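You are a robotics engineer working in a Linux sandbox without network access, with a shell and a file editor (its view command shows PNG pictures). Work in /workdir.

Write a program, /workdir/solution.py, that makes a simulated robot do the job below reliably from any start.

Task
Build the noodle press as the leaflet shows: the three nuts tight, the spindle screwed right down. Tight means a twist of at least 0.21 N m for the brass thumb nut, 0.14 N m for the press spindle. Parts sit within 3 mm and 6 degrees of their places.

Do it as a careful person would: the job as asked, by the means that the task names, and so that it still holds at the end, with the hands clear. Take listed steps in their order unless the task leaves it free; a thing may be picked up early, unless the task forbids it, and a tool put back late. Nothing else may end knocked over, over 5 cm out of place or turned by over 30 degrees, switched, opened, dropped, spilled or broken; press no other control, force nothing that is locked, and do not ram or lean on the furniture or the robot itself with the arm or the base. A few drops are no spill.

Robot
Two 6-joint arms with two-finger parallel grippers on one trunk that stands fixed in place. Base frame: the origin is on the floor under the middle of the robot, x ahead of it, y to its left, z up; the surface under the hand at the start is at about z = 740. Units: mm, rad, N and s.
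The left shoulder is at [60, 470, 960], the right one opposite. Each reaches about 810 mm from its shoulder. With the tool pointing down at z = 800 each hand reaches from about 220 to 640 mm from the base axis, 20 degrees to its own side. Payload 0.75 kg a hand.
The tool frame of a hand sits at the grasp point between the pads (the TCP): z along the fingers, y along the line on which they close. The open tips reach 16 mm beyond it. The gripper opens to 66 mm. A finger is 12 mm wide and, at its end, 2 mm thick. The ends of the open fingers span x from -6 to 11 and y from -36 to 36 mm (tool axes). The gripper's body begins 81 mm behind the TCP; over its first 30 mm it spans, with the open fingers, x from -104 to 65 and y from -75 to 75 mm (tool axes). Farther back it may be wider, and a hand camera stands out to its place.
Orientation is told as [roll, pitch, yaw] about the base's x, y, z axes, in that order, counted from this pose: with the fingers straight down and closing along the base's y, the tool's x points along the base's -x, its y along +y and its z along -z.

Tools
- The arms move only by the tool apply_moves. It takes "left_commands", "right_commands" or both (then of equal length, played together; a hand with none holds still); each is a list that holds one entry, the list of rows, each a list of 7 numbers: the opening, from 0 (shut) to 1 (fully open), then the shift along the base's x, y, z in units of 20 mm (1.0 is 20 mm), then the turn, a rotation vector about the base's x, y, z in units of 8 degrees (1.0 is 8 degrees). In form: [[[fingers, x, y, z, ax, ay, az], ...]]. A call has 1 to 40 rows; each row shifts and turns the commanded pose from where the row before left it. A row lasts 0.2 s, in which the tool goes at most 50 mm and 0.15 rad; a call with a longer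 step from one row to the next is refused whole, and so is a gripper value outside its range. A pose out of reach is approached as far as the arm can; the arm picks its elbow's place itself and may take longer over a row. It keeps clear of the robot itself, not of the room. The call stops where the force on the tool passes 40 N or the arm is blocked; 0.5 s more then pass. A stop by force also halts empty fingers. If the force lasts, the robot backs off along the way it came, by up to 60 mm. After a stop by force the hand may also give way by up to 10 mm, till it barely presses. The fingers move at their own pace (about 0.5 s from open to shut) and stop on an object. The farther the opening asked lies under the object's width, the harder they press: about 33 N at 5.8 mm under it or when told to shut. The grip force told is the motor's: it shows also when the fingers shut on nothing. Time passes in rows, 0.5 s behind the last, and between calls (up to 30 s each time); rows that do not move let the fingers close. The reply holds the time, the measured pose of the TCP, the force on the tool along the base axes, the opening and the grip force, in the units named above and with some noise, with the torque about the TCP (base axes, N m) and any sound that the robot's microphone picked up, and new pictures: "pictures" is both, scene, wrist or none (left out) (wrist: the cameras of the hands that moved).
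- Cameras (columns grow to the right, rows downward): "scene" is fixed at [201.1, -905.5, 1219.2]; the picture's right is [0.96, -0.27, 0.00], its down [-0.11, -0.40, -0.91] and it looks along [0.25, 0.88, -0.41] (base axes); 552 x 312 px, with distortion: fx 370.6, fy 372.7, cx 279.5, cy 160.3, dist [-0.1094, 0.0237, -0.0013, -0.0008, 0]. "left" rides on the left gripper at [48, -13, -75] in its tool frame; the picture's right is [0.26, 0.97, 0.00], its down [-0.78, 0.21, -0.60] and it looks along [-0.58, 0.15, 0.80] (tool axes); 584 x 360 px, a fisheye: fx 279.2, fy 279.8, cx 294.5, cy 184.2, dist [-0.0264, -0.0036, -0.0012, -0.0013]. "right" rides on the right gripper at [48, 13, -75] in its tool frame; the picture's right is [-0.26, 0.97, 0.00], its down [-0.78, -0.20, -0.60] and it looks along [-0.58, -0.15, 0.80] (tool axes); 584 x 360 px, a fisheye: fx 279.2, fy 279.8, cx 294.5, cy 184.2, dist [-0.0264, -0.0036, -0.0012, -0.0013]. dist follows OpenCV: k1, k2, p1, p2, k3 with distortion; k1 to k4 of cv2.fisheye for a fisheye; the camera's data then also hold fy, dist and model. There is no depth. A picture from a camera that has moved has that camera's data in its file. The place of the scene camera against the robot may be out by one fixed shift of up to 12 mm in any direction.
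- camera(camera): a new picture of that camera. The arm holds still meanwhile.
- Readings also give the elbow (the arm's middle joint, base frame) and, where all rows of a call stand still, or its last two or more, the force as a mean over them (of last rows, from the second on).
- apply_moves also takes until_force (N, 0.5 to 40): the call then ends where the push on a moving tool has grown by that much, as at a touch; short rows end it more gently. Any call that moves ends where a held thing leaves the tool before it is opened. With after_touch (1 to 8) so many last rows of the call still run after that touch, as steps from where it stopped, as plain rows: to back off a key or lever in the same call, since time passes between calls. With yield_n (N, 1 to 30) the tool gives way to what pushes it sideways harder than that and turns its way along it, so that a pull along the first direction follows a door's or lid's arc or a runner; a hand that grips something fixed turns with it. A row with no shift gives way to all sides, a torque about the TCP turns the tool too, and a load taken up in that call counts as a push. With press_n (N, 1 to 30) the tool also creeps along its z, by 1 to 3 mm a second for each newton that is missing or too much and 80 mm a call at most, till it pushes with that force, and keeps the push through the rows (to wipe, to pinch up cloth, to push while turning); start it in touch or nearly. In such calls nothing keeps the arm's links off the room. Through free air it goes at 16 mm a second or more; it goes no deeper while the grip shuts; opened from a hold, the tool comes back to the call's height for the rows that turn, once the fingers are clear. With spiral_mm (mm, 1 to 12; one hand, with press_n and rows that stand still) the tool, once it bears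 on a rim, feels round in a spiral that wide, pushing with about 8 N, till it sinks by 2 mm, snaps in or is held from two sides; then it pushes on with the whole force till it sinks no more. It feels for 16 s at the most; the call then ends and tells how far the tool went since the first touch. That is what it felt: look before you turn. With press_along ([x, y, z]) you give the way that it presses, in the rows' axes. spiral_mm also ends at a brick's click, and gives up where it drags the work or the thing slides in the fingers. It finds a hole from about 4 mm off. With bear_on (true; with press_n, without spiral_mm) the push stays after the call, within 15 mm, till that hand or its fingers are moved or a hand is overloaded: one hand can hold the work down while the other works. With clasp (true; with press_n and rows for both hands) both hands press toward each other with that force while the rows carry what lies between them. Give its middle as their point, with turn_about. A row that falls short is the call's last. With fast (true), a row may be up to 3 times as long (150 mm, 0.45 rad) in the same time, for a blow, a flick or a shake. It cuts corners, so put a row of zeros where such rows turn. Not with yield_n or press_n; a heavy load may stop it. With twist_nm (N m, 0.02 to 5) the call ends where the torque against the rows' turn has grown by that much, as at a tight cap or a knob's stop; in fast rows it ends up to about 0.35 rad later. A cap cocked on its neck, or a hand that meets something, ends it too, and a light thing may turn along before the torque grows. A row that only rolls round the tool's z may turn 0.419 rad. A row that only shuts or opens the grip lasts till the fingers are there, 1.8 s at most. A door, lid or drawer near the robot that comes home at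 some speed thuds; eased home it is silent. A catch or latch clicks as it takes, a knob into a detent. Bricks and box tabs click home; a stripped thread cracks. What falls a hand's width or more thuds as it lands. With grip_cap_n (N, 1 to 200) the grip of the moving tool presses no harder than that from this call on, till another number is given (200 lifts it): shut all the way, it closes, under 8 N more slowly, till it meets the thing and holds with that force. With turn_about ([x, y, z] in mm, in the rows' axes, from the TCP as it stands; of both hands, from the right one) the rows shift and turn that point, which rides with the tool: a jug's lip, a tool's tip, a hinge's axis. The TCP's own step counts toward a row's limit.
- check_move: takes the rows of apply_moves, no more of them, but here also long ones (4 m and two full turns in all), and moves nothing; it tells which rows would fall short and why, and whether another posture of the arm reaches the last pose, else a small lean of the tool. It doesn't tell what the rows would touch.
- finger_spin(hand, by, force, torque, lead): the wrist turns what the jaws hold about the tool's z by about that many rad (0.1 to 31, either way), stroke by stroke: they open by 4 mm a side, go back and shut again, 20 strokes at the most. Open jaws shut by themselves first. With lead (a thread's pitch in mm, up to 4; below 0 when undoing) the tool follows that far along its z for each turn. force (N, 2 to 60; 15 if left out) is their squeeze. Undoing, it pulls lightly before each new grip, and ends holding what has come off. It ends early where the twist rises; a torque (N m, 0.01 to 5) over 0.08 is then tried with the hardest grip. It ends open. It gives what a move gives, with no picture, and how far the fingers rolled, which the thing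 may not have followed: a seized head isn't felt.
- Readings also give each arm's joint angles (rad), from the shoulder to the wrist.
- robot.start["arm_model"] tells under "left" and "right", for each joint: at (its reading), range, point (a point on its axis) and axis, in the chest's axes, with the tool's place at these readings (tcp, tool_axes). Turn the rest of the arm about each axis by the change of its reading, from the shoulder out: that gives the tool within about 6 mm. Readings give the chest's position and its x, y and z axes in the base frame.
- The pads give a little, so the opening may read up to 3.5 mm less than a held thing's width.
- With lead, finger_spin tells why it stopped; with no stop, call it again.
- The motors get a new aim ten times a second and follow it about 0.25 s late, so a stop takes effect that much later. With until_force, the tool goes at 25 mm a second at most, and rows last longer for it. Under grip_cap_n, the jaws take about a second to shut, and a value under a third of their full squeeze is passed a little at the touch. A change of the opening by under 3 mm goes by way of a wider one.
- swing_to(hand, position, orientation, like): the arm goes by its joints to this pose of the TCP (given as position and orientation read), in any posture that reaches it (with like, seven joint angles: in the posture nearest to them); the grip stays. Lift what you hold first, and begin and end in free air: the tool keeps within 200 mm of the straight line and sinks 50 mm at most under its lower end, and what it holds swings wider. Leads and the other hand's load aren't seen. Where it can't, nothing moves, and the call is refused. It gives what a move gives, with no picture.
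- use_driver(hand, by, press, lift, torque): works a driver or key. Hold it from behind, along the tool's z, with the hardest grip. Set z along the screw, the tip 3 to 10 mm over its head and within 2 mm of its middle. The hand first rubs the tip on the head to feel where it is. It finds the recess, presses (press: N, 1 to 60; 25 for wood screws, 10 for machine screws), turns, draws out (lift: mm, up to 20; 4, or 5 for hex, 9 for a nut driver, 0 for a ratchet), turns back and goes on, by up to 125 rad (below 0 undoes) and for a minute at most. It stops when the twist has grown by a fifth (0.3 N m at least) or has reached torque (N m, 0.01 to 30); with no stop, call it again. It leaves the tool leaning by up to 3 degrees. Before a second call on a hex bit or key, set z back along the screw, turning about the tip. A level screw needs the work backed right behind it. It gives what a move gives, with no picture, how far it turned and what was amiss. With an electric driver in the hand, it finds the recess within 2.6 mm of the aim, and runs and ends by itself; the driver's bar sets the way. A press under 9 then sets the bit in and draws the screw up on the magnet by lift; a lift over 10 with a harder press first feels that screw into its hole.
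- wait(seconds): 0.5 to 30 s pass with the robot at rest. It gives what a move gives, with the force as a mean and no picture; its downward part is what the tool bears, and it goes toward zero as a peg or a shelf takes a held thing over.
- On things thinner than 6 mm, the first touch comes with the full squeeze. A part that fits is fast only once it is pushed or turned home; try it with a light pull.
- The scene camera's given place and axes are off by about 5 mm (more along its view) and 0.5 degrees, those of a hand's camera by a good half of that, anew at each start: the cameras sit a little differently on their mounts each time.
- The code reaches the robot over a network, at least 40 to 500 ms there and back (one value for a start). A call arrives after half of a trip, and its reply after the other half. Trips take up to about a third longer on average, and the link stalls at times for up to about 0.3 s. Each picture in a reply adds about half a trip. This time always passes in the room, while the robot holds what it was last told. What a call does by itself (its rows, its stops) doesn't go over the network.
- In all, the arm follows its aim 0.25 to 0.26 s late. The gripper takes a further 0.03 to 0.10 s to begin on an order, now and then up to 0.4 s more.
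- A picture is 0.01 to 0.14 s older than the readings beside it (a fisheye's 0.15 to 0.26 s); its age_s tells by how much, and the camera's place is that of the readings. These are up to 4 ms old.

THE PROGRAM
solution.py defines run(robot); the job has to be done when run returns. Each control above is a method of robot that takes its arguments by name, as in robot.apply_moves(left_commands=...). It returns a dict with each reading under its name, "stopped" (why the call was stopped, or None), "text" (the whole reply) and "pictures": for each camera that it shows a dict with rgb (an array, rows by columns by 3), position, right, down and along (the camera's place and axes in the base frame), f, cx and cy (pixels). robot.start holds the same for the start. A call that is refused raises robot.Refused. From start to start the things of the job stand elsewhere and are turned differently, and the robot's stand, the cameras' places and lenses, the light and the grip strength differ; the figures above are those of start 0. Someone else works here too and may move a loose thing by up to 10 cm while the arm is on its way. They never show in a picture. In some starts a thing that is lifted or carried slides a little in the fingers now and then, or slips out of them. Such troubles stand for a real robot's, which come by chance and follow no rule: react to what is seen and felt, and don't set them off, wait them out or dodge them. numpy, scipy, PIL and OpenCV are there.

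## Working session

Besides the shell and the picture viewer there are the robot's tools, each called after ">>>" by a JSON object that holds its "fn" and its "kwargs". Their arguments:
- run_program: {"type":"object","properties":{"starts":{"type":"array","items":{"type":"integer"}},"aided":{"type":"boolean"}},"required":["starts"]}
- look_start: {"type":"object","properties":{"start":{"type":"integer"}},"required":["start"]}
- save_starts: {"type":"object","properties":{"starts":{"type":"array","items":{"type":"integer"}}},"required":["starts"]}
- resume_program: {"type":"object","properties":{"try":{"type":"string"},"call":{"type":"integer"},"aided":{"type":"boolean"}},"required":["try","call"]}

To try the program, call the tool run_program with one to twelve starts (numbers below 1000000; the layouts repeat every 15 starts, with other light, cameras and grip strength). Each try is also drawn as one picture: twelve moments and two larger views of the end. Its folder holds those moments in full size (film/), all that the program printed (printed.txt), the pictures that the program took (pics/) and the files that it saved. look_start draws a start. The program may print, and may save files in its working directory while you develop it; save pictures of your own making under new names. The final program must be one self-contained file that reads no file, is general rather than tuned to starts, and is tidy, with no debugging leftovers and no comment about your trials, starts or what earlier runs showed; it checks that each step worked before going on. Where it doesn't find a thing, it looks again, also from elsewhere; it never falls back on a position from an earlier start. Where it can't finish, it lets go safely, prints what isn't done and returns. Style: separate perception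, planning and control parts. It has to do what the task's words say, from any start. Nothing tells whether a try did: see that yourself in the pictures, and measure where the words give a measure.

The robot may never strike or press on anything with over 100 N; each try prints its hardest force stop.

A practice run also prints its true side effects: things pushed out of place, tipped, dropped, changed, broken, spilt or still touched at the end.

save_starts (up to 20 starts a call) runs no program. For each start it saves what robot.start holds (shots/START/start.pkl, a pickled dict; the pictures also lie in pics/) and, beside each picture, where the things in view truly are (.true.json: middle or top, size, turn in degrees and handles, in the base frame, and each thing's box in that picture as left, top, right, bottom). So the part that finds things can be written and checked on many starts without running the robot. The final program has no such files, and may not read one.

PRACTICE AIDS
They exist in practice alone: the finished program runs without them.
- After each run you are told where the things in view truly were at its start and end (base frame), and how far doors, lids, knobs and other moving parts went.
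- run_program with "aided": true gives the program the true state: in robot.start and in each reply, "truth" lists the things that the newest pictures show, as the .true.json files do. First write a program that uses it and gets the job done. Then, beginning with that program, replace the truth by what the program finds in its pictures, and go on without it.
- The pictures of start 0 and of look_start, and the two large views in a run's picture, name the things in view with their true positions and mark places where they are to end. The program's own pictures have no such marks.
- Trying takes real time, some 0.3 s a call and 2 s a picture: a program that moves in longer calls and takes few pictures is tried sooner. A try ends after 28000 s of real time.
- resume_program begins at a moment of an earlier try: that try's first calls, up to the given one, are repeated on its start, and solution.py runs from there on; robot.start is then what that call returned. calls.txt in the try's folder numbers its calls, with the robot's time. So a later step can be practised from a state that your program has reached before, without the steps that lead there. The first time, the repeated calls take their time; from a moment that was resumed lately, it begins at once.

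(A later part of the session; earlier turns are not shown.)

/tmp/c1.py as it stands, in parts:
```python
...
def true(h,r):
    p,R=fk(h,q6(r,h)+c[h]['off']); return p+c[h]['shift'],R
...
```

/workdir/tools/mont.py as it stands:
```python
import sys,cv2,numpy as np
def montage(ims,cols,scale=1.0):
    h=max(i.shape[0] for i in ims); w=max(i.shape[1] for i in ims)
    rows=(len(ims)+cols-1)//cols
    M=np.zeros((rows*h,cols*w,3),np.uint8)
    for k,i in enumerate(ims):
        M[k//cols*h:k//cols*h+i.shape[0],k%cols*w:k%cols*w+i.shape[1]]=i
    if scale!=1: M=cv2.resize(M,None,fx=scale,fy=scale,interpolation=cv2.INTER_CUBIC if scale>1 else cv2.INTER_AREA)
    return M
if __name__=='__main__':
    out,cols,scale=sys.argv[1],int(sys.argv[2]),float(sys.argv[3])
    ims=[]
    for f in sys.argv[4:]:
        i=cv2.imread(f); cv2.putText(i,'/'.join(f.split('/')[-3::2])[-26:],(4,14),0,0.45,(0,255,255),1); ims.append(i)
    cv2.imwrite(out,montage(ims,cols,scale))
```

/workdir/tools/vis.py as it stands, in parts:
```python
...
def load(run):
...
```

```bash
cd /workdir && cat src/50_control.py src/60_job.py
```

```text
# ======================================================================================
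# Control: rows for soft arms
# ======================================================================================

FRICTION_LAG = np.array([5, 10, 8.5, 2.5, 2.5, 5.5]) * 1e-3
DITHER = np.outer([2, -2, 1.5, -1.5, 1, -1, 0], FRICTION_LAG * [1, 1, -1, 1, -1, 1])
ROW_TURN, ROW_SHIFT, ROW_ROLL, ROWS_PER_CALL = 0.14, 46.0, 0.41, 40


def sag(q):
    """How far the joints hang below their command under the arm's own weight."""
    fore = q[1] + q[2]
    hand = math.sin(fore) * math.cos(q[4]) + math.cos(fore) * math.sin(q[4]) * math.cos(q[3])
    elbow = 5.0 * math.sin(fore) + 0.9 * hand
    return np.array([0, 8.4 * math.sin(q[1] + ELBOW_BEND) + elbow, elbow, 0, 0, 0]) * 2e-3


def eased(count):
    t = np.arange(1, count + 1) / count
    return t if count < 3 else 0.4 * t + 0.3 * (1 - np.cos(np.pi * t))


class Arm:
    """One arm. `goal` is where its joints are meant to be and `q` where they were last read."""

    def __init__(self, robot, hand):
        self.robot, self.hand = robot, hand
        self.calibration = Calibration(hand, robot.start)
        self.opening, self.load, self.in_hand, self.parked = FULL_OPENING, None, None, False
        self.read(robot.start)
        self.rebase()

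    def read(self, reply):
        self.q = joint_reading(reply, self.hand)
        self.width = reply[self.hand + "_gripper_width"]
        self.torque = np.array(reply[self.hand + "_wrist_torque"], float)

    def rebase(self, limp=False):
        """Takes up the command where a stop has left it."""
        self.goal, self.trim = self.q, np.zeros(6)
        self.command = forward(self.hand, self.q if limp else self.q - sag(self.q))[2]

    @property
    def tool(self):
        return self.calibration.tool(self.q)

    @property
    def aim(self):
        return self.calibration.tool(self.goal)

    @property
    def miss(self):
        return twist_between(self.aim, self.tool)

    def row(self, twist=np.zeros(6)):
        self.command = nudged(self.command, twist)
        return np.r_[self.opening / FULL_OPENING, twist[3:] / 20, np.degrees(twist[:3]) / 8].tolist()

    def rows_toward(self, q):
        twist = twist_between(self.command, nudged(forward(self.hand, q - sag(q))[2], self.trim))
        count = 1 + int(max(length(twist[:3]) / ROW_TURN, length(twist[3:]) / ROW_SHIFT))
        return [self.row(twist / count) for _ in range(count)]

    def rows_along(self, path):
        """Rows that lead each joint along the path by as much as its friction holds it back."""
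        rows = []
        for q in path:
            rows += self.rows_toward(q + FRICTION_LAG * np.clip((q - self.goal) / 0.002, -1, 1))
            self.goal = q
        return rows

    def rows_dither(self):
        """Rows that shake the joints free of their friction."""
        return [row for offset in DITHER for row in self.rows_toward(self.goal + offset)] + [self.row()]

    def rows_wiggle(self, radius=7.0):
        """Rows that rub the load round in a spiral, out and in again, while it bears on something."""
        rows, centre = [], self.command[:3, 3]
        for t in np.linspace(0, 1, 21)[1:]:
            point = centre + radius * math.sin(np.pi * t) * rot_z(2.5 * TURN * t)[:, 0]
            rows.append(self.row(np.r_[0, 0, 0, point - self.command[:3, 3]]))
        return rows

    def path_through(self, stations):
        """Evenly paced joint angles from the goal through the stations."""
        corners = np.array([self.goal, *stations])
        fine = np.concatenate([np.linspace(a, b, 8, endpoint=False) for a, b in zip(corners, corners[1:])] + [corners[-1:]])
        poses = [forward(self.hand, q)[2] for q in fine]
        steps = np.array([twist_between(a, b) for a, b in zip(poses, poses[1:])])
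        time = np.r_[0, np.cumsum(np.maximum(length(steps[:, :3]) / 0.095, length(steps[:, 3:]) / 32) + 1e-6)]
        moments = eased(int(time[-1]) + 1) * time[-1]
        return np.stack([np.interp(moments, time, column) for column in fine.T], 1)

    def path_to(self, target, pace):
        """Joint angles along the straight line to a tool pose."""
        start = self.aim
        twist = twist_between(start, target)
        count = 1 + int(max(length(twist[:3]) / 0.06, length(twist[3:]) / pace))
        path = [self.calibration.joints(nudged(start, twist * t)) for t in eased(count)]
        if any(q is None for q in path):
            raise Setback("a pose lies out of reach")
        return path

    def rows_line(self, target, pace=16.0):
        return self.rows_along(self.path_to(target, pace))

    def go(self, rows, hold=0):
        """Plays rows that nothing is meant to stop."""
        stopped = play({self: rows + [self.row()] * hold})
        if stopped:
            raise Setback("the %s arm was %s" % (self.hand, stopped))

    def settle(self, rows=(), tolerance=0.6, rounds=3):
        """Plays the rows, then trims the command till the readings meet the goal."""
        rows = list(rows)
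        for _ in range(rounds):
            self.go(rows + self.rows_dither())
            miss, rows = self.miss, []
            aside = miss[3:] + (np.cross(miss[:3], self.tool[:3, :3] @ self.in_hand[:3, 3]) if self.load else 0)
            if length(aside[:2]) < tolerance and abs(miss[5]) < 1.5 + tolerance and length(miss[:3]) < 0.012 * tolerance:
                break
            limit = np.repeat([0.05, 12.0], 3)
            self.trim = np.clip(self.trim - miss * [0.8, 0.8, 0.8, 1, 1, 0.7], -limit, limit)

    def set_opening(self, opening):
        self.opening = min(max(opening, 0.0), FULL_OPENING)
        self.go([self.row()])

    def close_on(self, width):
        """Shuts the fingers, and tells whether they hold something of that width."""
        self.set_opening(0)
        return self.holds(width)

    def holds(self, width):
        return max(1.0, width - 4.5) < self.width < width + 3.0

    def rows_roll(self, angle, pace=ROW_ROLL):
        """Rows that turn the last joint alone; a positive angle drives a screw home."""
        count = 1 + int(abs(angle) / pace)
        self.goal = self.goal + [0, 0, 0, 0, 0, -SIDE[self.hand] * angle]
        return [self.row(np.r_[self.command[:3, 2] * angle / count, 0, 0, 0]) for _ in range(count)]

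    def tighten(self, torque):
        """Turns on slowly till the grip bears the torque; tells whether it did."""
        room = 2.93 + SIDE[self.hand] * self.q[5]
        stopped = play({self: self.rows_roll(min(0.9, room), 0.05)}, twist_nm=torque)
        return "torque" in (stopped or "")

    def look(self):
        picture = self.robot.camera(camera=self.hand)["pictures"][self.hand]
        return View(picture, self.calibration, self.q, self.width)


def play(rows, **options):
    """Sends the rows of one or both arms; returns why they were stopped, or None."""
    count = max(len(r) for r in rows.values())
    rows = {arm: r + [arm.row()] * (count - len(r)) for arm, r in rows.items()}
    for first in range(0, count, ROWS_PER_CALL):
        commands = {arm.hand + "_commands": [r[first:first + ROWS_PER_CALL]] for arm, r in rows.items()}
        reply = next(iter(rows)).robot.apply_moves(**commands, **options)
        for arm in rows:
            arm.read(reply)
            if reply["stopped"]:
                arm.rebase(limp="now the measured one" in reply["stopped"])
        if reply["stopped"]:
            return reply["stopped"]
    return None


# ======================================================================================
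# The job
# ======================================================================================

# Places from which the left hand looks at the table, as x, y, z, lean and roll; the right hand's are their mirror images.
STATIONS = [(500, 560, 980, 0.1, 1.4), (420, 560, 980, -0.15, 2.0), (520, 400, 980, 0.35, 2.7), (430, 300, 1000, 0.0, 1.4),
            (290, 390, 1000, -0.15, 0.0), (560, 210, 990, 0.45, -2.7), (400, 10, 990, 0.45, -2.7), (390, 130, 1000, 0.0, -1.4),
            (270, 170, 1000, -0.15, 0.0)]
PARKED = (330, 420, 1030, 0.0, 0.0)
MOST_SETBACKS = 12

Thread = collections.namedtuple("Thread", "pitch home tcp width stroke lift torque")
THREADS = {NUT: Thread(1.25, 135.0, 19.5, 28.0, 5.4, 0.0, 0.33), SPINDLE: Thread(1.75, 122.7, 60.0, 20.5, np.pi, 25.0, 0.25)}


def station_pose(hand, x, y, z, lean, roll):
    return outward(hand, np.array([x, y * SIDE[hand], z], float), lean, roll * SIDE[hand])


class Job:
    def __init__(self, robot):
        self.arms = {hand: Arm(robot, hand) for hand in HANDS}
        self.scene = self.planner = self.focus = None
        self.tight, self.surveys, self.drags = [], 0, 0

    # ---------------------------------------------------------------- getting about

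    def rows_to(self, arm, tool):
        """Rows that take a hand to a pose by a clear way, once the other arm is out of it."""
        end = arm.calibration.joints(tool)
        if end is None:
            raise Setback("a pose lies out of reach")
        rows, arm.parked = [], False
        for q in route(self.scene, arm.calibration, arm.goal, end, max(arm.opening, arm.width), arm.load, arm.in_hand):
            rows += arm.rows_along(arm.path_through([q])) if abs(q - arm.goal).max() > 1e-6 else []
        return rows

    def park(self, arm):
        if not arm.parked:
            arm.go(self.rows_to(arm, station_pose(arm.hand, *PARKED)), hold=1)
            arm.parked = True

    def call_up(self, hand, opening):
        """Gives the table over to one arm, and opens its fingers."""
        self.park(self.arms[HANDS[hand == HANDS[0]]])
        arm = self.arms[hand]
        if abs(arm.opening - opening) > 0.5:
            arm.opening = opening
        return arm

    def withdraw(self, arm, opening, part):
        """Lets go of a part and draws the fingers off it."""
        arm.set_opening(opening)
        arm.load = None
        arm.go(arm.rows_line(hover_over(arm.aim, part), pace=10), hold=2)

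    # ---------------------------------------------------------------- looking

    def tour(self):
        """Views of the whole table from both hands, each time from slightly other places."""
        if self.scene:
            for arm in self.arms.values():
                self.park(arm)
        other = np.array([25 * math.sin(2.1 * self.surveys), 30 * math.sin(4 * self.surveys), 0, 0, 0])
        self.surveys += 1
        views = []
        for pair in zip(STATIONS, STATIONS[::-1]):
            rows = {}
            for arm, station in zip(self.arms.values(), pair):
                arm.opening, arm.parked = FULL_OPENING, False
                q = backward(arm.hand, station_pose(arm.hand, *(station + other)))
                rows[arm] = arm.rows_along(arm.path_through([q])) + [arm.row()]
            if play(rows):
                raise Setback("the arms were stopped while looking round")
            views += [arm.look() for arm in rows]
        return views

    def glance(self, point):
        """A few views of one place from the nearest hand."""
        arm = self.call_up(nearest_hand(point), FULL_OPENING)

        def remoteness(station):
            camera = station_pose(arm.hand, *station) @ arm.calibration.mount()
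            return length(point - camera[:3, 3]) / max(0.05, unit(point - camera[:3, 3]) @ camera[:3, 2]) ** 3

        views = []
        for station in sorted(sorted(STATIONS, key=remoteness)[:4], key=lambda station: station[4]):
            arm.go(self.rows_to(arm, station_pose(arm.hand, *station)), hold=1)
            views.append(arm.look())
        return views

    def survey(self):
        if self.scene is None:
            self.scene = Scene(self.tour())
            self.planner = Planner(self.scene, {hand: arm.calibration for hand, arm in self.arms.items()})
        else:
            self.scene.review(self.tour())

    def find_foot_in(self, view):
        if self.scene.track_foot([view]) < FAINTLY_SEEN:
            raise Setback("the press foot is not where it was")

    # ---------------------------------------------------------------- taking and putting

    def take(self, arm, carry):
        part, grip = carry.part, carry.grip
        part.T, self.focus = carry.take.T, carry.part.middle
        arm.settle(self.rows_to(arm, hover_over(part.T @ grip.tool, part)), rounds=1)
        for _ in range(3):
            before = part.middle
            if self.scene.track_part([arm.look()], part) < FAINTLY_SEEN:
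                raise Setback("the %s is not where it was" % part.kind.name)
            arm.settle(arm.rows_line(hover_over(part.T @ grip.tool, part)), tolerance=1.2, rounds=2)
            if length(part.middle - before) < 5:
                break
        arm.go(arm.rows_line(shifted(part.T @ grip.tool, -Z), pace=8), hold=3)
        if length(arm.miss[3:5]) > 2.5 or arm.miss[5] > 2.5:
            arm.settle(tolerance=1.5, rounds=2)
        if not arm.close_on(grip.width):
            self.withdraw(arm, carry.take.opening, part)
            raise Setback("the fingers missed the %s" % part.kind.name)
        arm.load, arm.in_hand = part, inverse(grip.tool)

    def rows_lift(self, arm):
        """Rows that lift the load straight up, off any peg or rod."""
        T = arm.aim @ arm.in_hand
        on_press = length((T - self.scene.foot.T)[:2, 3]) < FOOT_RADIUS - 10
        return arm.rows_line(shifted(arm.aim, Z * max(36.0, on_press * (TABLE_Z + ROD_TOP + 14 - T[2, 3]))), pace=12)

    def sight_load(self, arm):
        """Looks at the load, and measures how it sits in the fingers."""
        view, part = arm.look(), arm.load
        part.T = view.tool @ arm.in_hand
        if self.scene.track_held(view, part, arm.in_hand) > FAINTLY_SEEN:
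            arm.in_hand = inverse(view.tool) @ part.T
        else:
            part.T = view.tool @ arm.in_hand
        return view

    def set_down(self, arm, spot, width):
        """Sets the load on the ground in the pose given."""
        part = arm.load
        arm.settle(self.rows_lift(arm) + self.rows_to(arm, shifted(spot, Z * 24) @ inverse(arm.in_hand)), rounds=1)
        self.focus = spot[:3, 3]
        self.sight_load(arm)
        tool = squared_up(part.T, spot, 0) @ inverse(arm.in_hand)
        arm.settle(arm.rows_line(shifted(tool, Z * 12)), tolerance=1.5, rounds=2)
        arm.go(arm.rows_line(shifted(tool, -Z * 3), pace=4), hold=3)
        part.T = tool @ arm.in_hand
        self.withdraw(arm, width + 2 * RELEASE_GAP + 4, part)
        if self.scene.track_part([arm.look()], part) < FAINTLY_SEEN:
            raise Setback("the %s did not stay where it was set down" % part.kind.name)

    def over_seat(self, arm, step, key, height):
        """The tool pose that holds the load over its seat, with its underside at that height above the table."""
        T = squared_up(arm.aim @ arm.in_hand, self.planner.seat_pose(step, key), seat_spokes(step))
        return T @ pose(p=Z * (height - step.rest)) @ inverse(arm.in_hand)

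    def sight_seat(self, arm, step, key):
        """Looks at the load and its seat; returns the twist that would bring the one into the other."""
        view = self.sight_load(arm)
        self.find_foot_in(view)
        for guide in self.scene.mounted(step.guide):
            self.scene.track([view], guide, IN_ITS_SEAT, 2.0)
        return twist_between(arm.load.T, squared_up(arm.load.T, self.planner.seat_pose(step, key), seat_spokes(step)))

    def line_up(self, arm, step, key, height, near):
        """Brings the load over its seat till the picture shows it that near."""
        for _ in range(4):
            gap = self.sight_seat(arm, step, key)
            if length(gap[3:5]) < near and length(gap[:3]) < near / 70:
                return
            arm.settle(arm.rows_line(self.over_seat(arm, step, key, height)), tolerance=1.0, rounds=2)

    def enter(self, arm, step, key):
        """Gets the load's first millimetres into its seat."""
        depth = min(14.0, step.entry - step.rest + 5)
        for attempt in range(6):
            self.line_up(arm, step, key, step.entry + LOOKING_GAP, 2.5)
            aside = circle(4)[attempt % 4] * 1.1 * (attempt > 1)
            arm.settle(arm.rows_line(shifted(self.over_seat(arm, step, key, step.entry + 4), aside), pace=6), tolerance=0.5, rounds=4)
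            rows = arm.rows_line(shifted(arm.aim, -Z * (4 + depth)), pace=3)
            for _ in range(2):
                arm.go(rows, hold=2)
                gap = self.sight_seat(arm, step, key)
                if length(gap[3:5]) < 2.6 and -gap[5] < max(1.5, step.entry - step.rest - 3.5):
                    return
                rows = arm.rows_wiggle()
            arm.settle(arm.rows_line(shifted(arm.aim, Z * (depth + LOOKING_GAP)), pace=6), rounds=1)
        raise Setback("the %s does not go into its place" % step.kind.name)

    def mount(self, arm, step, put, width):
        """Puts the load into its seat."""
        part, key = arm.load, put.seat
        above = max(step.entry, ROD_TOP) + LOOKING_GAP
        arm.settle(self.rows_lift(arm) + self.rows_to(arm, shifted(put.T, Z * (above - step.rest)) @ inverse(arm.in_hand)), rounds=1)
        self.focus = self.scene.foot.middle
        if step.entry < ROD_TOP:
            self.line_up(arm, step, key, above, 5.0)
            arm.settle(arm.rows_line(self.over_seat(arm, step, key, step.entry + LOOKING_GAP)), rounds=1)
        self.enter(arm, step, key)
        rows = arm.rows_along(arm.path_to(self.over_seat(arm, step, key, step.rest + (put.drop or -3)), 9))
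        for _ in range(3):
            arm.go(rows, hold=2)
            if arm.miss[5] < 6:
                break
            rows = arm.rows_wiggle()
        part.T = arm.tool @ arm.in_hand
        self.withdraw(arm, width + 2 * RELEASE_GAP, part)
        self.check_seat(arm, part, step, key)

    def check_seat(self, arm, part, step, key):
        view, released = arm.look(), part.T
        part.T = squared_up(released, self.planner.seat_pose(step, key), seat_spokes(step))
        self.find_foot_in(view)
        seat = squared_up(released, self.planner.seat_pose(step, key), seat_spokes(step))
        score = self.scene.track_seated(view, part, seat, max(0, released[2, 3] - seat[2, 3]))
        gap = twist_between(seat, part.T)
        if score < FAINTLY_SEEN or length(gap[3:5]) > 2.8 or abs(gap[5]) > 3.0 or length(gap[:2]) > 0.09:
            raise Setback("the %s does not sit in its place" % part.kind.name)
        part.T = shifted(seat, gap[3:] * [1, 1, 0] * (step.entry < ROD_TOP))
        self.scene.loose.remove(part)
        self.scene.foot.riders.append(part)

    def carry_out(self, carry):
        arm = self.call_up(carry.hand, carry.take.opening)
        self.take(arm, carry)
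        if carry.step is SET_DOWN:
            self.set_down(arm, carry.put.T, carry.grip.width)
        else:
            self.mount(arm, carry.step, carry.put, carry.grip.width)

    # ---------------------------------------------------------------- drawing the foot nearer

    def draw_foot(self, drag):
        arm, foot, rod = self.call_up(drag.hand, 40.0), self.scene.foot, RODS[drag.rod]
        self.focus, self.drags = foot.middle, self.drags + 1
        rise = Z * (TABLE_Z + ROD_TOP + 36 - drag.tool[2, 3])
        expected = (foot.T @ rod)[:3, 3]
        arm.settle(self.rows_to(arm, shifted(drag.tool, rise)), rounds=1)
        self.find_foot_in(arm.look())
        pin = (foot.T @ rod)[:3, 3]
        tool = shifted(drag.tool, (pin - expected) * [1, 1, 0])
        arm.settle(arm.rows_line(shifted(tool, rise)), tolerance=1.5, rounds=2)
        arm.go(arm.rows_line(tool), hold=2)
        arm.set_opening(0)
        held, lag = arm.width > 3, np.zeros(3)
        for share in (0.4, 0.75, 1, 1) if held else ():
            arm.go(arm.rows_line(shifted(tool, share * drag.shift + lag), pace=7), hold=2)
            lag = np.clip(-arm.miss[3:], -24, 24) * [1, 1, 0]
        moved = (arm.tool - tool)[:3, 3] * [1, 1, 0]
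        arm.go(arm.rows_line(shifted(tool, moved)) + arm.rows_dither())
        arm.set_opening(40.0)
        arm.go(arm.rows_line(shifted(arm.aim, rise)), hold=2)
        turn = trailed(foot.T[:2, 3], pin[:2], moved[None, :2])[1][0]
        if self.scene.follow_foot(arm.look(), rod, pin + moved, turn) < FAINTLY_SEEN or not held:
            raise Setback("the press foot did not follow the hand")

    # ---------------------------------------------------------------- screwing

    def sight_screw(self, arm, part):
        """Looks at a nut or the spindle; returns how far it still is above its home."""
        view, foot, home = arm.look(), self.scene.foot, THREADS[part.kind].home
        self.find_foot_in(view)
        local = inverse(foot.T) @ part.T
        lowest = foot.T @ shifted(local, Z * (home - local[2, 3]))
        if self.scene.track_screw(view, part, lowest) < FAINTLY_SEEN:
            raise Setback("the %s is not on its thread" % part.kind.name)
        return (inverse(foot.T) @ part.T)[2, 3] - home

    def screw(self, part):
        """Turns a nut or the spindle home, stroke by stroke, and tightens it."""
        thread = THREADS[part.kind]
        hand, tool = self.planner.turning_pose(part, thread)
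        arm = self.call_up(hand, thread.width + 14)
        self.focus = self.scene.foot.middle
        arm.settle(self.rows_to(arm, hover_over(tool, part)), rounds=1)
        for _ in range(4):
            left = self.sight_screw(arm, part)
            tool = self.planner.turning_pose(part, thread, [hand])[1]
            arm.settle(arm.rows_along(arm.path_through([arm.calibration.joints(hover_over(tool, part))])), tolerance=0.8)
            arm.go(arm.rows_line(tool, pace=8), hold=2)
            tight = self.turn_home(arm, thread, left)
            self.withdraw(arm, thread.width + 14, part)
            if self.sight_screw(arm, part) < 1.5 and tight:
                self.tight.append(part)
                return
        raise Setback("the %s does not go home" % part.kind.name)

    def turn_home(self, arm, thread, left):
        """Strokes till the twist rises; tells whether it then bore the full torque."""
        sink = thread.pitch * thread.stroke / TURN
        for _ in range(int((left + 3) / sink) + 1):
            if not arm.close_on(thread.width):
                return False
            pace = ROW_ROLL if left - sink > 1.5 else 0.16
            if play({arm: arm.rows_roll(thread.stroke, pace)}, twist_nm=0.6 * thread.torque):
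                return arm.tighten(thread.torque)
            left -= sink
            arm.set_opening(thread.width + 11)
            rows = arm.rows_line(shifted(arm.aim, Z * thread.lift), pace=10) if thread.lift else []
            rows += arm.rows_roll(-thread.stroke)
            arm.go(rows + arm.rows_line(shifted(arm.aim, -Z * (thread.lift + sink * (left > 0))), pace=10), hold=1)
        return False

    # ---------------------------------------------------------------- the order of things

    def next_step(self):
        """Does the next piece of the job; returns False once nothing is left."""
        scene, planner = self.scene, self.planner
        for step in STEPS:
            seats = planner.open_seats(step)
            slack = [part for part in scene.mounted(step.kind) if step.kind in THREADS and part not in self.tight]
            if seats or slack:
                break
        else:
            return False
        if scene.missing and self.surveys < 3 or seats and not any(part.kind is step.kind for part in scene.loose):
            self.focus = None
            raise Setback("not found: " + ", ".join(kind.name for kind in scene.missing))
        drag = next_drag(planner, np.inf if self.drags else 720.0)
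        carry = clearing_carry(planner, drag) if drag else planner.next_carry(step) if seats else None
        if carry:
            self.carry_out(carry)
        elif drag:
            self.draw_foot(drag)
        else:
            self.screw(slack[0])
        return True

    def free_hand(self, arm):
        """Empties a hand after a setback and lifts it clear."""
        part = arm.load
        if part and arm.width > 1.0:
            part.T = arm.tool @ arm.in_hand
            width = arm.width
            self.set_down(arm, self.planner.spot_for_load(arm.hand, part, Grip(inverse(arm.in_hand), width, 0)), width)
        elif not arm.parked:
            if part:
                self.scene.loose.remove(part)
                arm.load, self.focus = None, arm.tool[:3, 3] * [1, 1, 0] + Z * BOARD_Z
            arm.set_opening(max(arm.opening, arm.width + 10))
            lifted = raised(arm.calibration, arm.goal, 40)
            arm.go(arm.rows_along(arm.path_through([arm.goal if lifted is None else lifted])))

    def recover(self):
        """Empties the hands and looks anew, first at the place of the trouble, then everywhere."""
        if self.scene:
            for arm in self.arms.values():
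                self.free_hand(arm)
            focus, self.focus = self.focus, None
            if focus is not None:
                self.scene.review(self.glance(focus), focus, 190.0)
                if not self.scene.missing:
                    return
        self.survey()

    def undone(self):
        mounted = self.scene.foot.riders if self.scene else []
        left = [kind.name for kind in PARTS for _ in range(kind.count - sum(part.kind is kind for part in mounted))]
        return ["place a " + name for name in left] + ["tighten a " + p.kind.name for p in mounted if p.kind in THREADS and p not in self.tight]

    def run(self):
        for _ in range(MOST_SETBACKS):
            try:
                self.recover()
                while self.next_step():
                    pass
                break
            except Setback as setback:
                print("Setback:", setback)
        self.finish()

    def finish(self):
        for arm in self.arms.values():
            try:
                if self.scene:
                    self.free_hand(arm) if self.undone() else None
                    self.park(arm)
            except Setback as setback:
                print("Could not clear the %s hand: %s" % (arm.hand, setback))
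        print("Not done: " + "; ".join(self.undone()) if self.undone() else "The noodle press is built.")


def run(robot):
    Job(robot).run()
```

```bash
cd /workdir && cat tools/dev.py dev/log.py dev/state.py tools/plansim.py tools/lay2.py; python tools/lay2.py 2>&1 | head -60
```

```text
import glob,pickle,sys,time,os
_src=''.join(open(f).read() for f in sorted(glob.glob('/workdir/src/*.py')))
open('/tmp/all.py','w').write(_src)
exec(compile(_src,'/tmp/all.py','exec'))
exec(open('/workdir/tools/mont.py').read().split('if __name__')[0])
np.set_printoptions(suppress=True,linewidth=200,precision=2)
KINDS={'iron press foot':FOOT,'catch dish':DISH,'long steel sleeve':LONG_SLEEVE,'short black sleeve':SHORT_SLEEVE,'red cup holder':HOLDER,'brass noodle cup':CUP,'piston':PISTON,'blue bridge':BRIDGE,'brass thumb nut':NUT,'press spindle':SPINDLE}
def readlog(run):
    if os.path.exists(run+'/log.pkl'):
        return [('start',{},e[1]) if len(e)==2 else e for e in pickle.load(open(run+'/log.pkl','rb'))]
    f=open(run+'/log.pk','rb'); L=[]
    while True:
        try: L.append(pickle.load(f))
        except Exception: return L
def picture(p):
    return p if np.ndim(p['rgb'])==3 else {**p,'rgb':cv2.imdecode(p['rgb'],1)}
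def loadviews(run,limit=999,first=False):
    L=readlog(run); C={h:Calibration(h,L[0][2]) for h in HANDS}; V=[]; last={}
    for i,(n,k,r) in enumerate(L):
        if 'left_position' in r or 'right_position' in r: last={**last,**r}
        if i==0 and not first: continue
        for h,p in (r.get('pictures') or {}).items():
            if h in HANDS and len(V)<limit:
                v=View(picture(p),C[h],joint_reading(last,h),last[h+'_gripper_width']); v.truth=r.get('truth'); v.call=i; V.append(v)
    return V,C
def truths(V):
    T=[]
    for v in V:
        for t in v.truth or []:
            if not any(u['name']==t['name'] and length(np.subtract(u['centre'],t['centre']))<6 for u in T): T.append(t)
    return T
def truemid(t):
    c=np.array(t['centre'],float)
    if KINDS.get(t['name']) in (HOLDER,BRIDGE): c=c-rot_z(np.radians(t['yaw']))@[0,17.6,0]
    return c
def truething(t):
    k=KINDS[t['name']]; p=truemid(t); p[2]=t['foot_top_z'][0]
    return Thing(k,pose(rot_z(np.radians(t['yaw'])),p))
def overlay(v,things,sc=1,blockers=None,mask=True,spacing=5):
    im=cv2.resize(v.rgb[...,::-1],None,fx=sc,fy=sc,interpolation=cv2.INTER_CUBIC).copy()
    if mask:
        cs,_=cv2.findContours(cv2.resize(v.clear,None,fx=sc,fy=sc),cv2.RETR_LIST,cv2.CHAIN_APPROX_NONE); cv2.drawContours(im,cs,-1,(255,0,255),1)
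    bl=[p for t in things for p in t.group if p.kind is not BOARD] if blockers is None else blockers
    for o in things:
        for q in (v.project(v.edges(o,bl,spacing)[0])+.5)*sc-.5: cv2.circle(im,(int(q[0]*8),int(q[1]*8)),6,(0,255,0),-1,cv2.LINE_AA,3)
    return im
SURV=sorted(glob.glob('/workdir/runs/01[34]_start*'))
def ground(run):
    V,C=loadviews(run,16)
    for h in HANDS: calibrate_mount([v for v in V if v.calibration.hand==h])
    for v in V: v.place()
    foot,boards=find_ground(V); return V,C,foot,boards
def cached(run):
    f='/tmp/g_%s.pk'%os.path.basename(run)
    if not os.path.exists(f):
        V,C,foot,boards=ground(run); l=find_leaflet(V,boards)
        pickle.dump(({h:vars(C[h]) for h in C},[v.twist for v in V],[t.T for t in [foot,l,*boards]]),open(f,'wb'))
    c,tw,Ts=pickle.load(open(f,'rb')); V,C=loadviews(run,16)
    for h in C: vars(C[h]).update(c[h])
    for v,t in zip(V,tw): v.twist=t; v.place()
    foot,l,*boards=[Thing(k,T) for k,T in zip([FOOT,LEAFLET,BOARD,BOARD],Ts)]
    balance(V,boards); return V,C,foot,boards,l
exec(open('/workdir/dev/state.py').read())


import pickle as _pickle, time as _time, traceback as _tb
class _Logged:
    """Development wrapper: records all calls, pictures as PNG."""
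    def __init__(s, robot):
        s.r = robot; s.start = robot.start; s.Refused = robot.Refused; s.f = open("log.pk", "wb"); s.n = 0; s.t = 0; s.truth = None
        s.put("start", {}, robot.start)
    def put(s, name, k, r):
        r = dict(r)
        if r.get("pictures"):
            r["pictures"] = {h: {**p, "rgb": cv2.imencode(".png", np.asarray(p["rgb"]))[1]} for h, p in r["pictures"].items()}
            s.truth = r.get("truth")
        s.t = r.get("time_s", s.t)
        _pickle.dump((name, k, r), s.f); s.f.flush()
    def __getattr__(s, name):
        def call(**k):
            r = getattr(s.r, name)(**k); s.n += 1; s.put(name, k, r); return r
        return call


_ALL={k.name:k for k in [FOOT,BOARD,PEGS,STAND,LEAFLET,*PARTS]}
def dumpstate(S,C):
    d=lambda L:[(t.kind.name,t.T) for t in L]
    return dict(C={h:dict(vars(C[h])) for h in C},foot=d(S.foot.group),boards=d(S.boards),fixtures=d(S.fixtures),loose=d(S.loose),low=S.low,high=S.high)
def loadstate(D):
    u=lambda L:[Thing(_ALL[n],T) for n,T in L]
    S=Scene.__new__(Scene); S.foot,*r=u(D['foot']); S.foot.riders=r; S.boards=u(D['boards']); S.fixtures=u(D['fixtures']); S.loose=u(D['loose']); S.low,S.high=D['low'],D['high']
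    C={h:Calibration.__new__(Calibration) for h in HANDS}
    for h in C:
        vars(C[h]).update(D['C'][h]); p=C[h].picture
        if np.ndim(p['rgb'])<3: C[h].picture={**p,'rgb':cv2.imdecode(p['rgb'],1)}
    return S,C
exec(open('/workdir/tools/dev.py').read())
ab=lambda k:k.name.split()[-1][:3] if 'sleeve' not in k.name else k.name[0].upper()
lean=lambda T:round(np.degrees(np.arccos(min(1,-T[2,2]))))
def cc(P,c):
    cl=P.scene.cloud([c.part]); tk=c.take.T@c.grip.tool; tp=c.put.T@c.grip.tool
    return c.grip.cost+P.judge_take(c.part,c.grip,c.take.T,cl)[0]+P.judge_put(c.hand,c.part,c.grip,c.step,c.put.T,0,cl)[0]+P.effort(c.hand,tk,tk)+P.effort(c.hand,tp,tp)
def show(P,c,t0,cost=None):
    tk=c.take.T@c.grip.tool; tp=c.put.T@c.grip.tool
    cal=P.calibrations[c.hand]
    route(P.scene,cal,cal.joints(shifted(tk,Z*40)),cal.joints(shifted(tp,Z*(LOOKING_GAP+(c.step.entry if c.step is SET_DOWN else ROD_TOP)-c.step.rest))),c.grip.width,c.part,inverse(c.grip.tool))
    return ' %s:%s%d>%d%s%s'%(ab(c.part.kind),c.hand[0],lean(tk),lean(tp),'d%d'%c.put.drop if c.put.drop else '','@%d,%d'%tuple(c.put.T[:2,3])+'~'*int(c.put.T[2,2]<.5) if c.step is SET_DOWN else '')+'(%.0f)'%cc(P,c)+('[%ds]'%(time.time()-t0) if time.time()-t0>12 else '')
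for n in map(int,sys.argv[1:]):
    S,C=loadstate(pickle.load(open('/tmp/s_%d.pk'%(30+n),'rb'))); P=Planner(S,C); o='%d:'%n; T0=time.time()
    try:
        for _ in range(12):
            t0=time.time(); d=next_drag(P,np.inf if 'DRAG' in o else 720)
            if not d: break
            c=clearing_carry(P,d)
            if c: o+=show(P,c,t0); c.part.T=c.put.T; continue
            pin=(S.foot.T@RODS[d.rod])[:2,3]; tr,tu=trailed(S.foot.T[:2,3],pin,d.shift[None,:2])
            S.foot.move_to(pose(rot_z(tu[0])@S.foot.T[:3,:3],(*tr[0,-1],740))); o+=' DRAG%s%d(%d,%d)->(%d,%d)'%(d.hand[0],lean(d.tool),*d.shift[:2],*tr[0,-1])
        for step in STEPS:
            for _ in range(10):
                if not P.open_seats(step): break
                t0=time.time(); c=P.next_carry(step); o+=show(P,c,t0); c.part.T=c.put.T
                if c.step is step: S.loose.remove(c.part); S.foot.riders.append(c.part)
    except Setback as e: o+=' !!! '+str(e)
    print(o,'(%d s)'%(time.time()-T0),flush=True)
import json,sys,pickle,numpy as np
ab={'iron press foot':'FOOT','catch dish':'dish','long steel sleeve':'L','short black sleeve':'S','red cup holder':'hold','brass noodle cup':'cup','piston':'pis','blue bridge':'brg','brass thumb nut':'n','press spindle':'spi'}
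for s in range(15):
    seen={}
    for c in ['scene','left','right']:
        for t in json.load(open(f'/workdir/shots/{s}/pics/000_{c}.true.json'))['things']:
            seen[(t['name'],tuple(t['centre']))]=t
    o=f'{s}:'
    for k in sorted(seen,key=lambda k:list(ab).index(k[0])):
        t=seen[k]; c=t['centre']
        o+=f" {ab[t['name']]}({c[0]:.0f},{c[1]:.0f}"+(f",t{t['tilt']}" if t['tilt'] else '')+')'
        if t['name']=='iron press foot': o+=f"y{t['yaw']:.0f} dR{np.hypot(c[0]-60,c[1]+470):.0f} dL{np.hypot(c[0]-60,c[1]-470):.0f}"
    print(o)
0: FOOT(475,5)y-89 dR631 dL623 dish(375,-298) L(434,130) L(478,160) L(665,204,t90) S(311,367) S(318,212) S(535,169) hold(542,387) cup(370,-415,t21) pis(317,432,t14) brg(540,-346) n(529,260) n(458,200) n(384,163) spi(462,-161)
1: FOOT(465,0)y-90 dR620 dL620 dish(339,-316) L(525,202) L(306,319) L(608,42) S(343,50) S(288,153) S(305,18) hold(528,399,t7) cup(383,-186) pis(364,174) brg(525,-382) n(479,190) n(464,255) n(423,162) spi(480,-169)
2: FOOT(415,-50)y-90 dR550 dL630 dish(274,-429) L(288,184) L(388,200) L(274,356) S(470,375) S(343,114) S(391,322) hold(487,262) cup(255,-245) pis(382,389) brg(461,-364) n(562,145) n(482,128) n(416,152) spi(504,-213)
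3: FOOT(475,-14)y-91 dR617 dL638 dish(362,-403) L(302,426) L(418,417) L(597,114) S(370,293) S(295,289) S(615,75) hold(539,269) cup(407,-175) pis(307,368) brg(606,-391) n(580,167) n(521,130) n(450,167) spi(540,-172)
4: FOOT(465,0)y-90 dR620 dL620 dish(386,-418,t17) L(409,277) L(473,452,t90) L(301,415) S(301,257) S(361,354) S(314,330) hold(554,322) cup(322,-216) pis(312,33) brg(559,-381) n(610,131,t19) n(518,209) n(439,134) spi(532,-152)
5: FOOT(457,-188)y-88 dR487 dL768 dish(384,-574) L(545,66) L(321,245,t90) L(327,-103) S(414,223) S(326,-169) S(608,74) hold(518,188) cup(359,-352) pis(408,-28) brg(530,-517) n(607,-125) n(527,6) n(457,62) spi(475,-392)
6: FOOT(438,-53)y-5 dR563 dL645 dish(299,-321) L(323,206) L(263,156) L(342,352) S(391,259) S(299,39) S(333,137) hold(487,262) cup(438,-293) pis(275,100) brg(518,-453) n(516,86) n(465,117) n(378,149) spi(523,-200)
7: FOOT(497,-57)y-87 dR601 dL685 dish(385,-351) L(358,116) L(351,64) L(351,219) S(442,111) S(420,52,t90) S(554,112) hold(580,291) cup(476,-226) pis(363,383,t14) brg(547,-387) n(639,98) n(595,148) n(454,179) spi(649,-222)
8: FOOT(415,-50)y-90 dR550 dL630 dish(299,-400) L(285,141) L(369,414) L(412,238) S(341,115) S(415,380,t90) S(596,117,t52) hold(531,305) cup(294,-204) pis(288,383,t14) brg(467,-417) n(547,41) n(465,117) n(390,154) spi(470,-214)
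9: FOOT(465,-100)y-90 dR549 dL699 dish(351,-391) L(304,133) L(419,357) L(430,263) S(531,337,t90) S(381,245) S(319,323) hold(537,212) cup(411,-252) pis(318,-43) brg(611,-460) n(509,28) n(418,128) n(387,57) spi(561,-272)
10: FOOT(465,0)y-90 dR620 dL620 dish(379,-385) L(426,404) L(367,355) L(297,290) S(467,422) S(303,0) S(368,181) hold(538,312) cup(308,-244) pis(327,440) brg(552,-392) n(611,205) n(482,131) n(451,204) spi(478,-147)
11: FOOT(465,-100)y-90 dR549 dL699 dish(396,-463) L(367,327) L(472,116) L(390,276) S(305,146) S(329,91) S(327,334) hold(525,291) cup(329,-299) pis(388,47) brg(597,-423) n(583,133) n(513,28) n(450,67) spi(563,-269)
12: FOOT(528,-91)y-95 dR602 dL731 dish(316,-452) L(436,198) L(314,-78) L(382,-86) S(353,-4,t90) S(366,124) S(316,289) hold(623,260) cup(345,-330) pis(301,139) brg(518,-385) n(590,96) n(521,132) n(450,67) spi(518,-276)
13: FOOT(484,-105)y-84 dR559 dL714 dish(417,-516,t15) L(385,347) L(333,18) L(308,282) S(398,249) S(290,-47) S(408,287) hold(536,246) cup(362,-274) pis(320,-161) brg(636,-432,t9) n(545,114) n(525,46) n(454,90) spi(560,-264)
14: FOOT(493,-99)y89 dR570 dL715 dish(359,-420) L(628,170) L(358,-36) L(299,175) S(423,325) S(302,-23) S(490,55) hold(530,217) cup(338,-254) pis(320,38) brg(517,-452) n(599,115) n(486,111) n(443,72) spi(473,-280)
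```

View /workdir/start0/pics/000_scene.png

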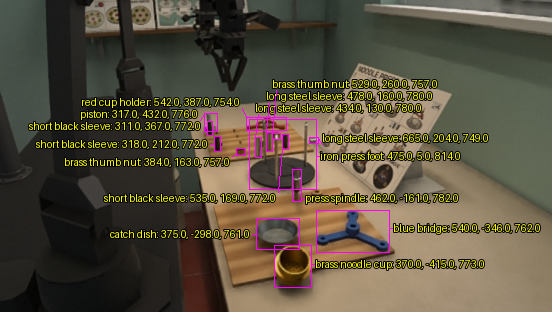

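```bash
cd /workdir && ls runs/012_start2 runs/013_start30 && cat runs/012_start2/calls.txt | head -20; python -c "
import json;d=json.load(open('shots/2/pics/000_scene.true.json'));print(d['things'][0]); print([k for k in d])"; ls /tmp/*.pk | head -50; nproc; free -m
```

```text
runs/012_start2:
calls.txt
film
film.png
log.pkl
pics
printed.txt
solution.py

runs/013_start30:
calls.txt
film
film.png
log.pk
pics
printed.txt
solution.py
1 3.8 s apply_moves
2 7.1 s apply_moves
3 9.4 s apply_moves
4 11.6 s apply_moves
5 11.8 s camera
6 13.4 s apply_moves
7 14.5 s apply_moves
8 14.6 s camera
9 17.5 s apply_moves
10 17.6 s camera
11 18.8 s apply_moves
12 19.8 s apply_moves
13 19.9 s camera
14 22.8 s apply_moves
15 23.9 s apply_moves
16 25.3 s apply_moves
17 25.4 s camera
18 27.1 s apply_moves
19 29.2 s apply_moves
20 31.4 s apply_moves
{'name': 'iron press foot', 'centre': [415.0, -50.0, 814.0], 'size': [190.0, 190.0, 149.0], 'yaw': -90.0, 'tilt': 0, 'foot_top_z': [740.0, 889.0], 'box': [273, 114, 340, 185]}
['time_s', 'things']
/tmp/g_013_start30.pk
/tmp/g_013_start31.pk
/tmp/g_013_start32.pk
/tmp/g_013_start33.pk
/tmp/g_013_start34.pk
/tmp/g_013_start35.pk
/tmp/g_013_start36.pk
/tmp/g_013_start37.pk
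/tmp/g_013_start38.pk
/tmp/g_013_start39.pk
/tmp/g_013_start40.pk
/tmp/g_013_start41.pk
/tmp/g_014_start42.pk
/tmp/g_014_start43.pk
/tmp/g_014_start44.pk
/tmp/s_30.pk
/tmp/s_31.pk
/tmp/s_32.pk
/tmp/s_33.pk
/tmp/s_34.pk
/tmp/s_35.pk
/tmp/s_36.pk
/tmp/s_37.pk
/tmp/s_38.pk
/tmp/s_39.pk
/tmp/s_40.pk
/tmp/s_41.pk
/tmp/s_42.pk
/tmp/s_43.pk
/tmp/s_44.pk
2
               total        used        free      shared  buff/cache   available
Mem:            3984         287        3755          13         132        3697
Swap:              0           0           0
```

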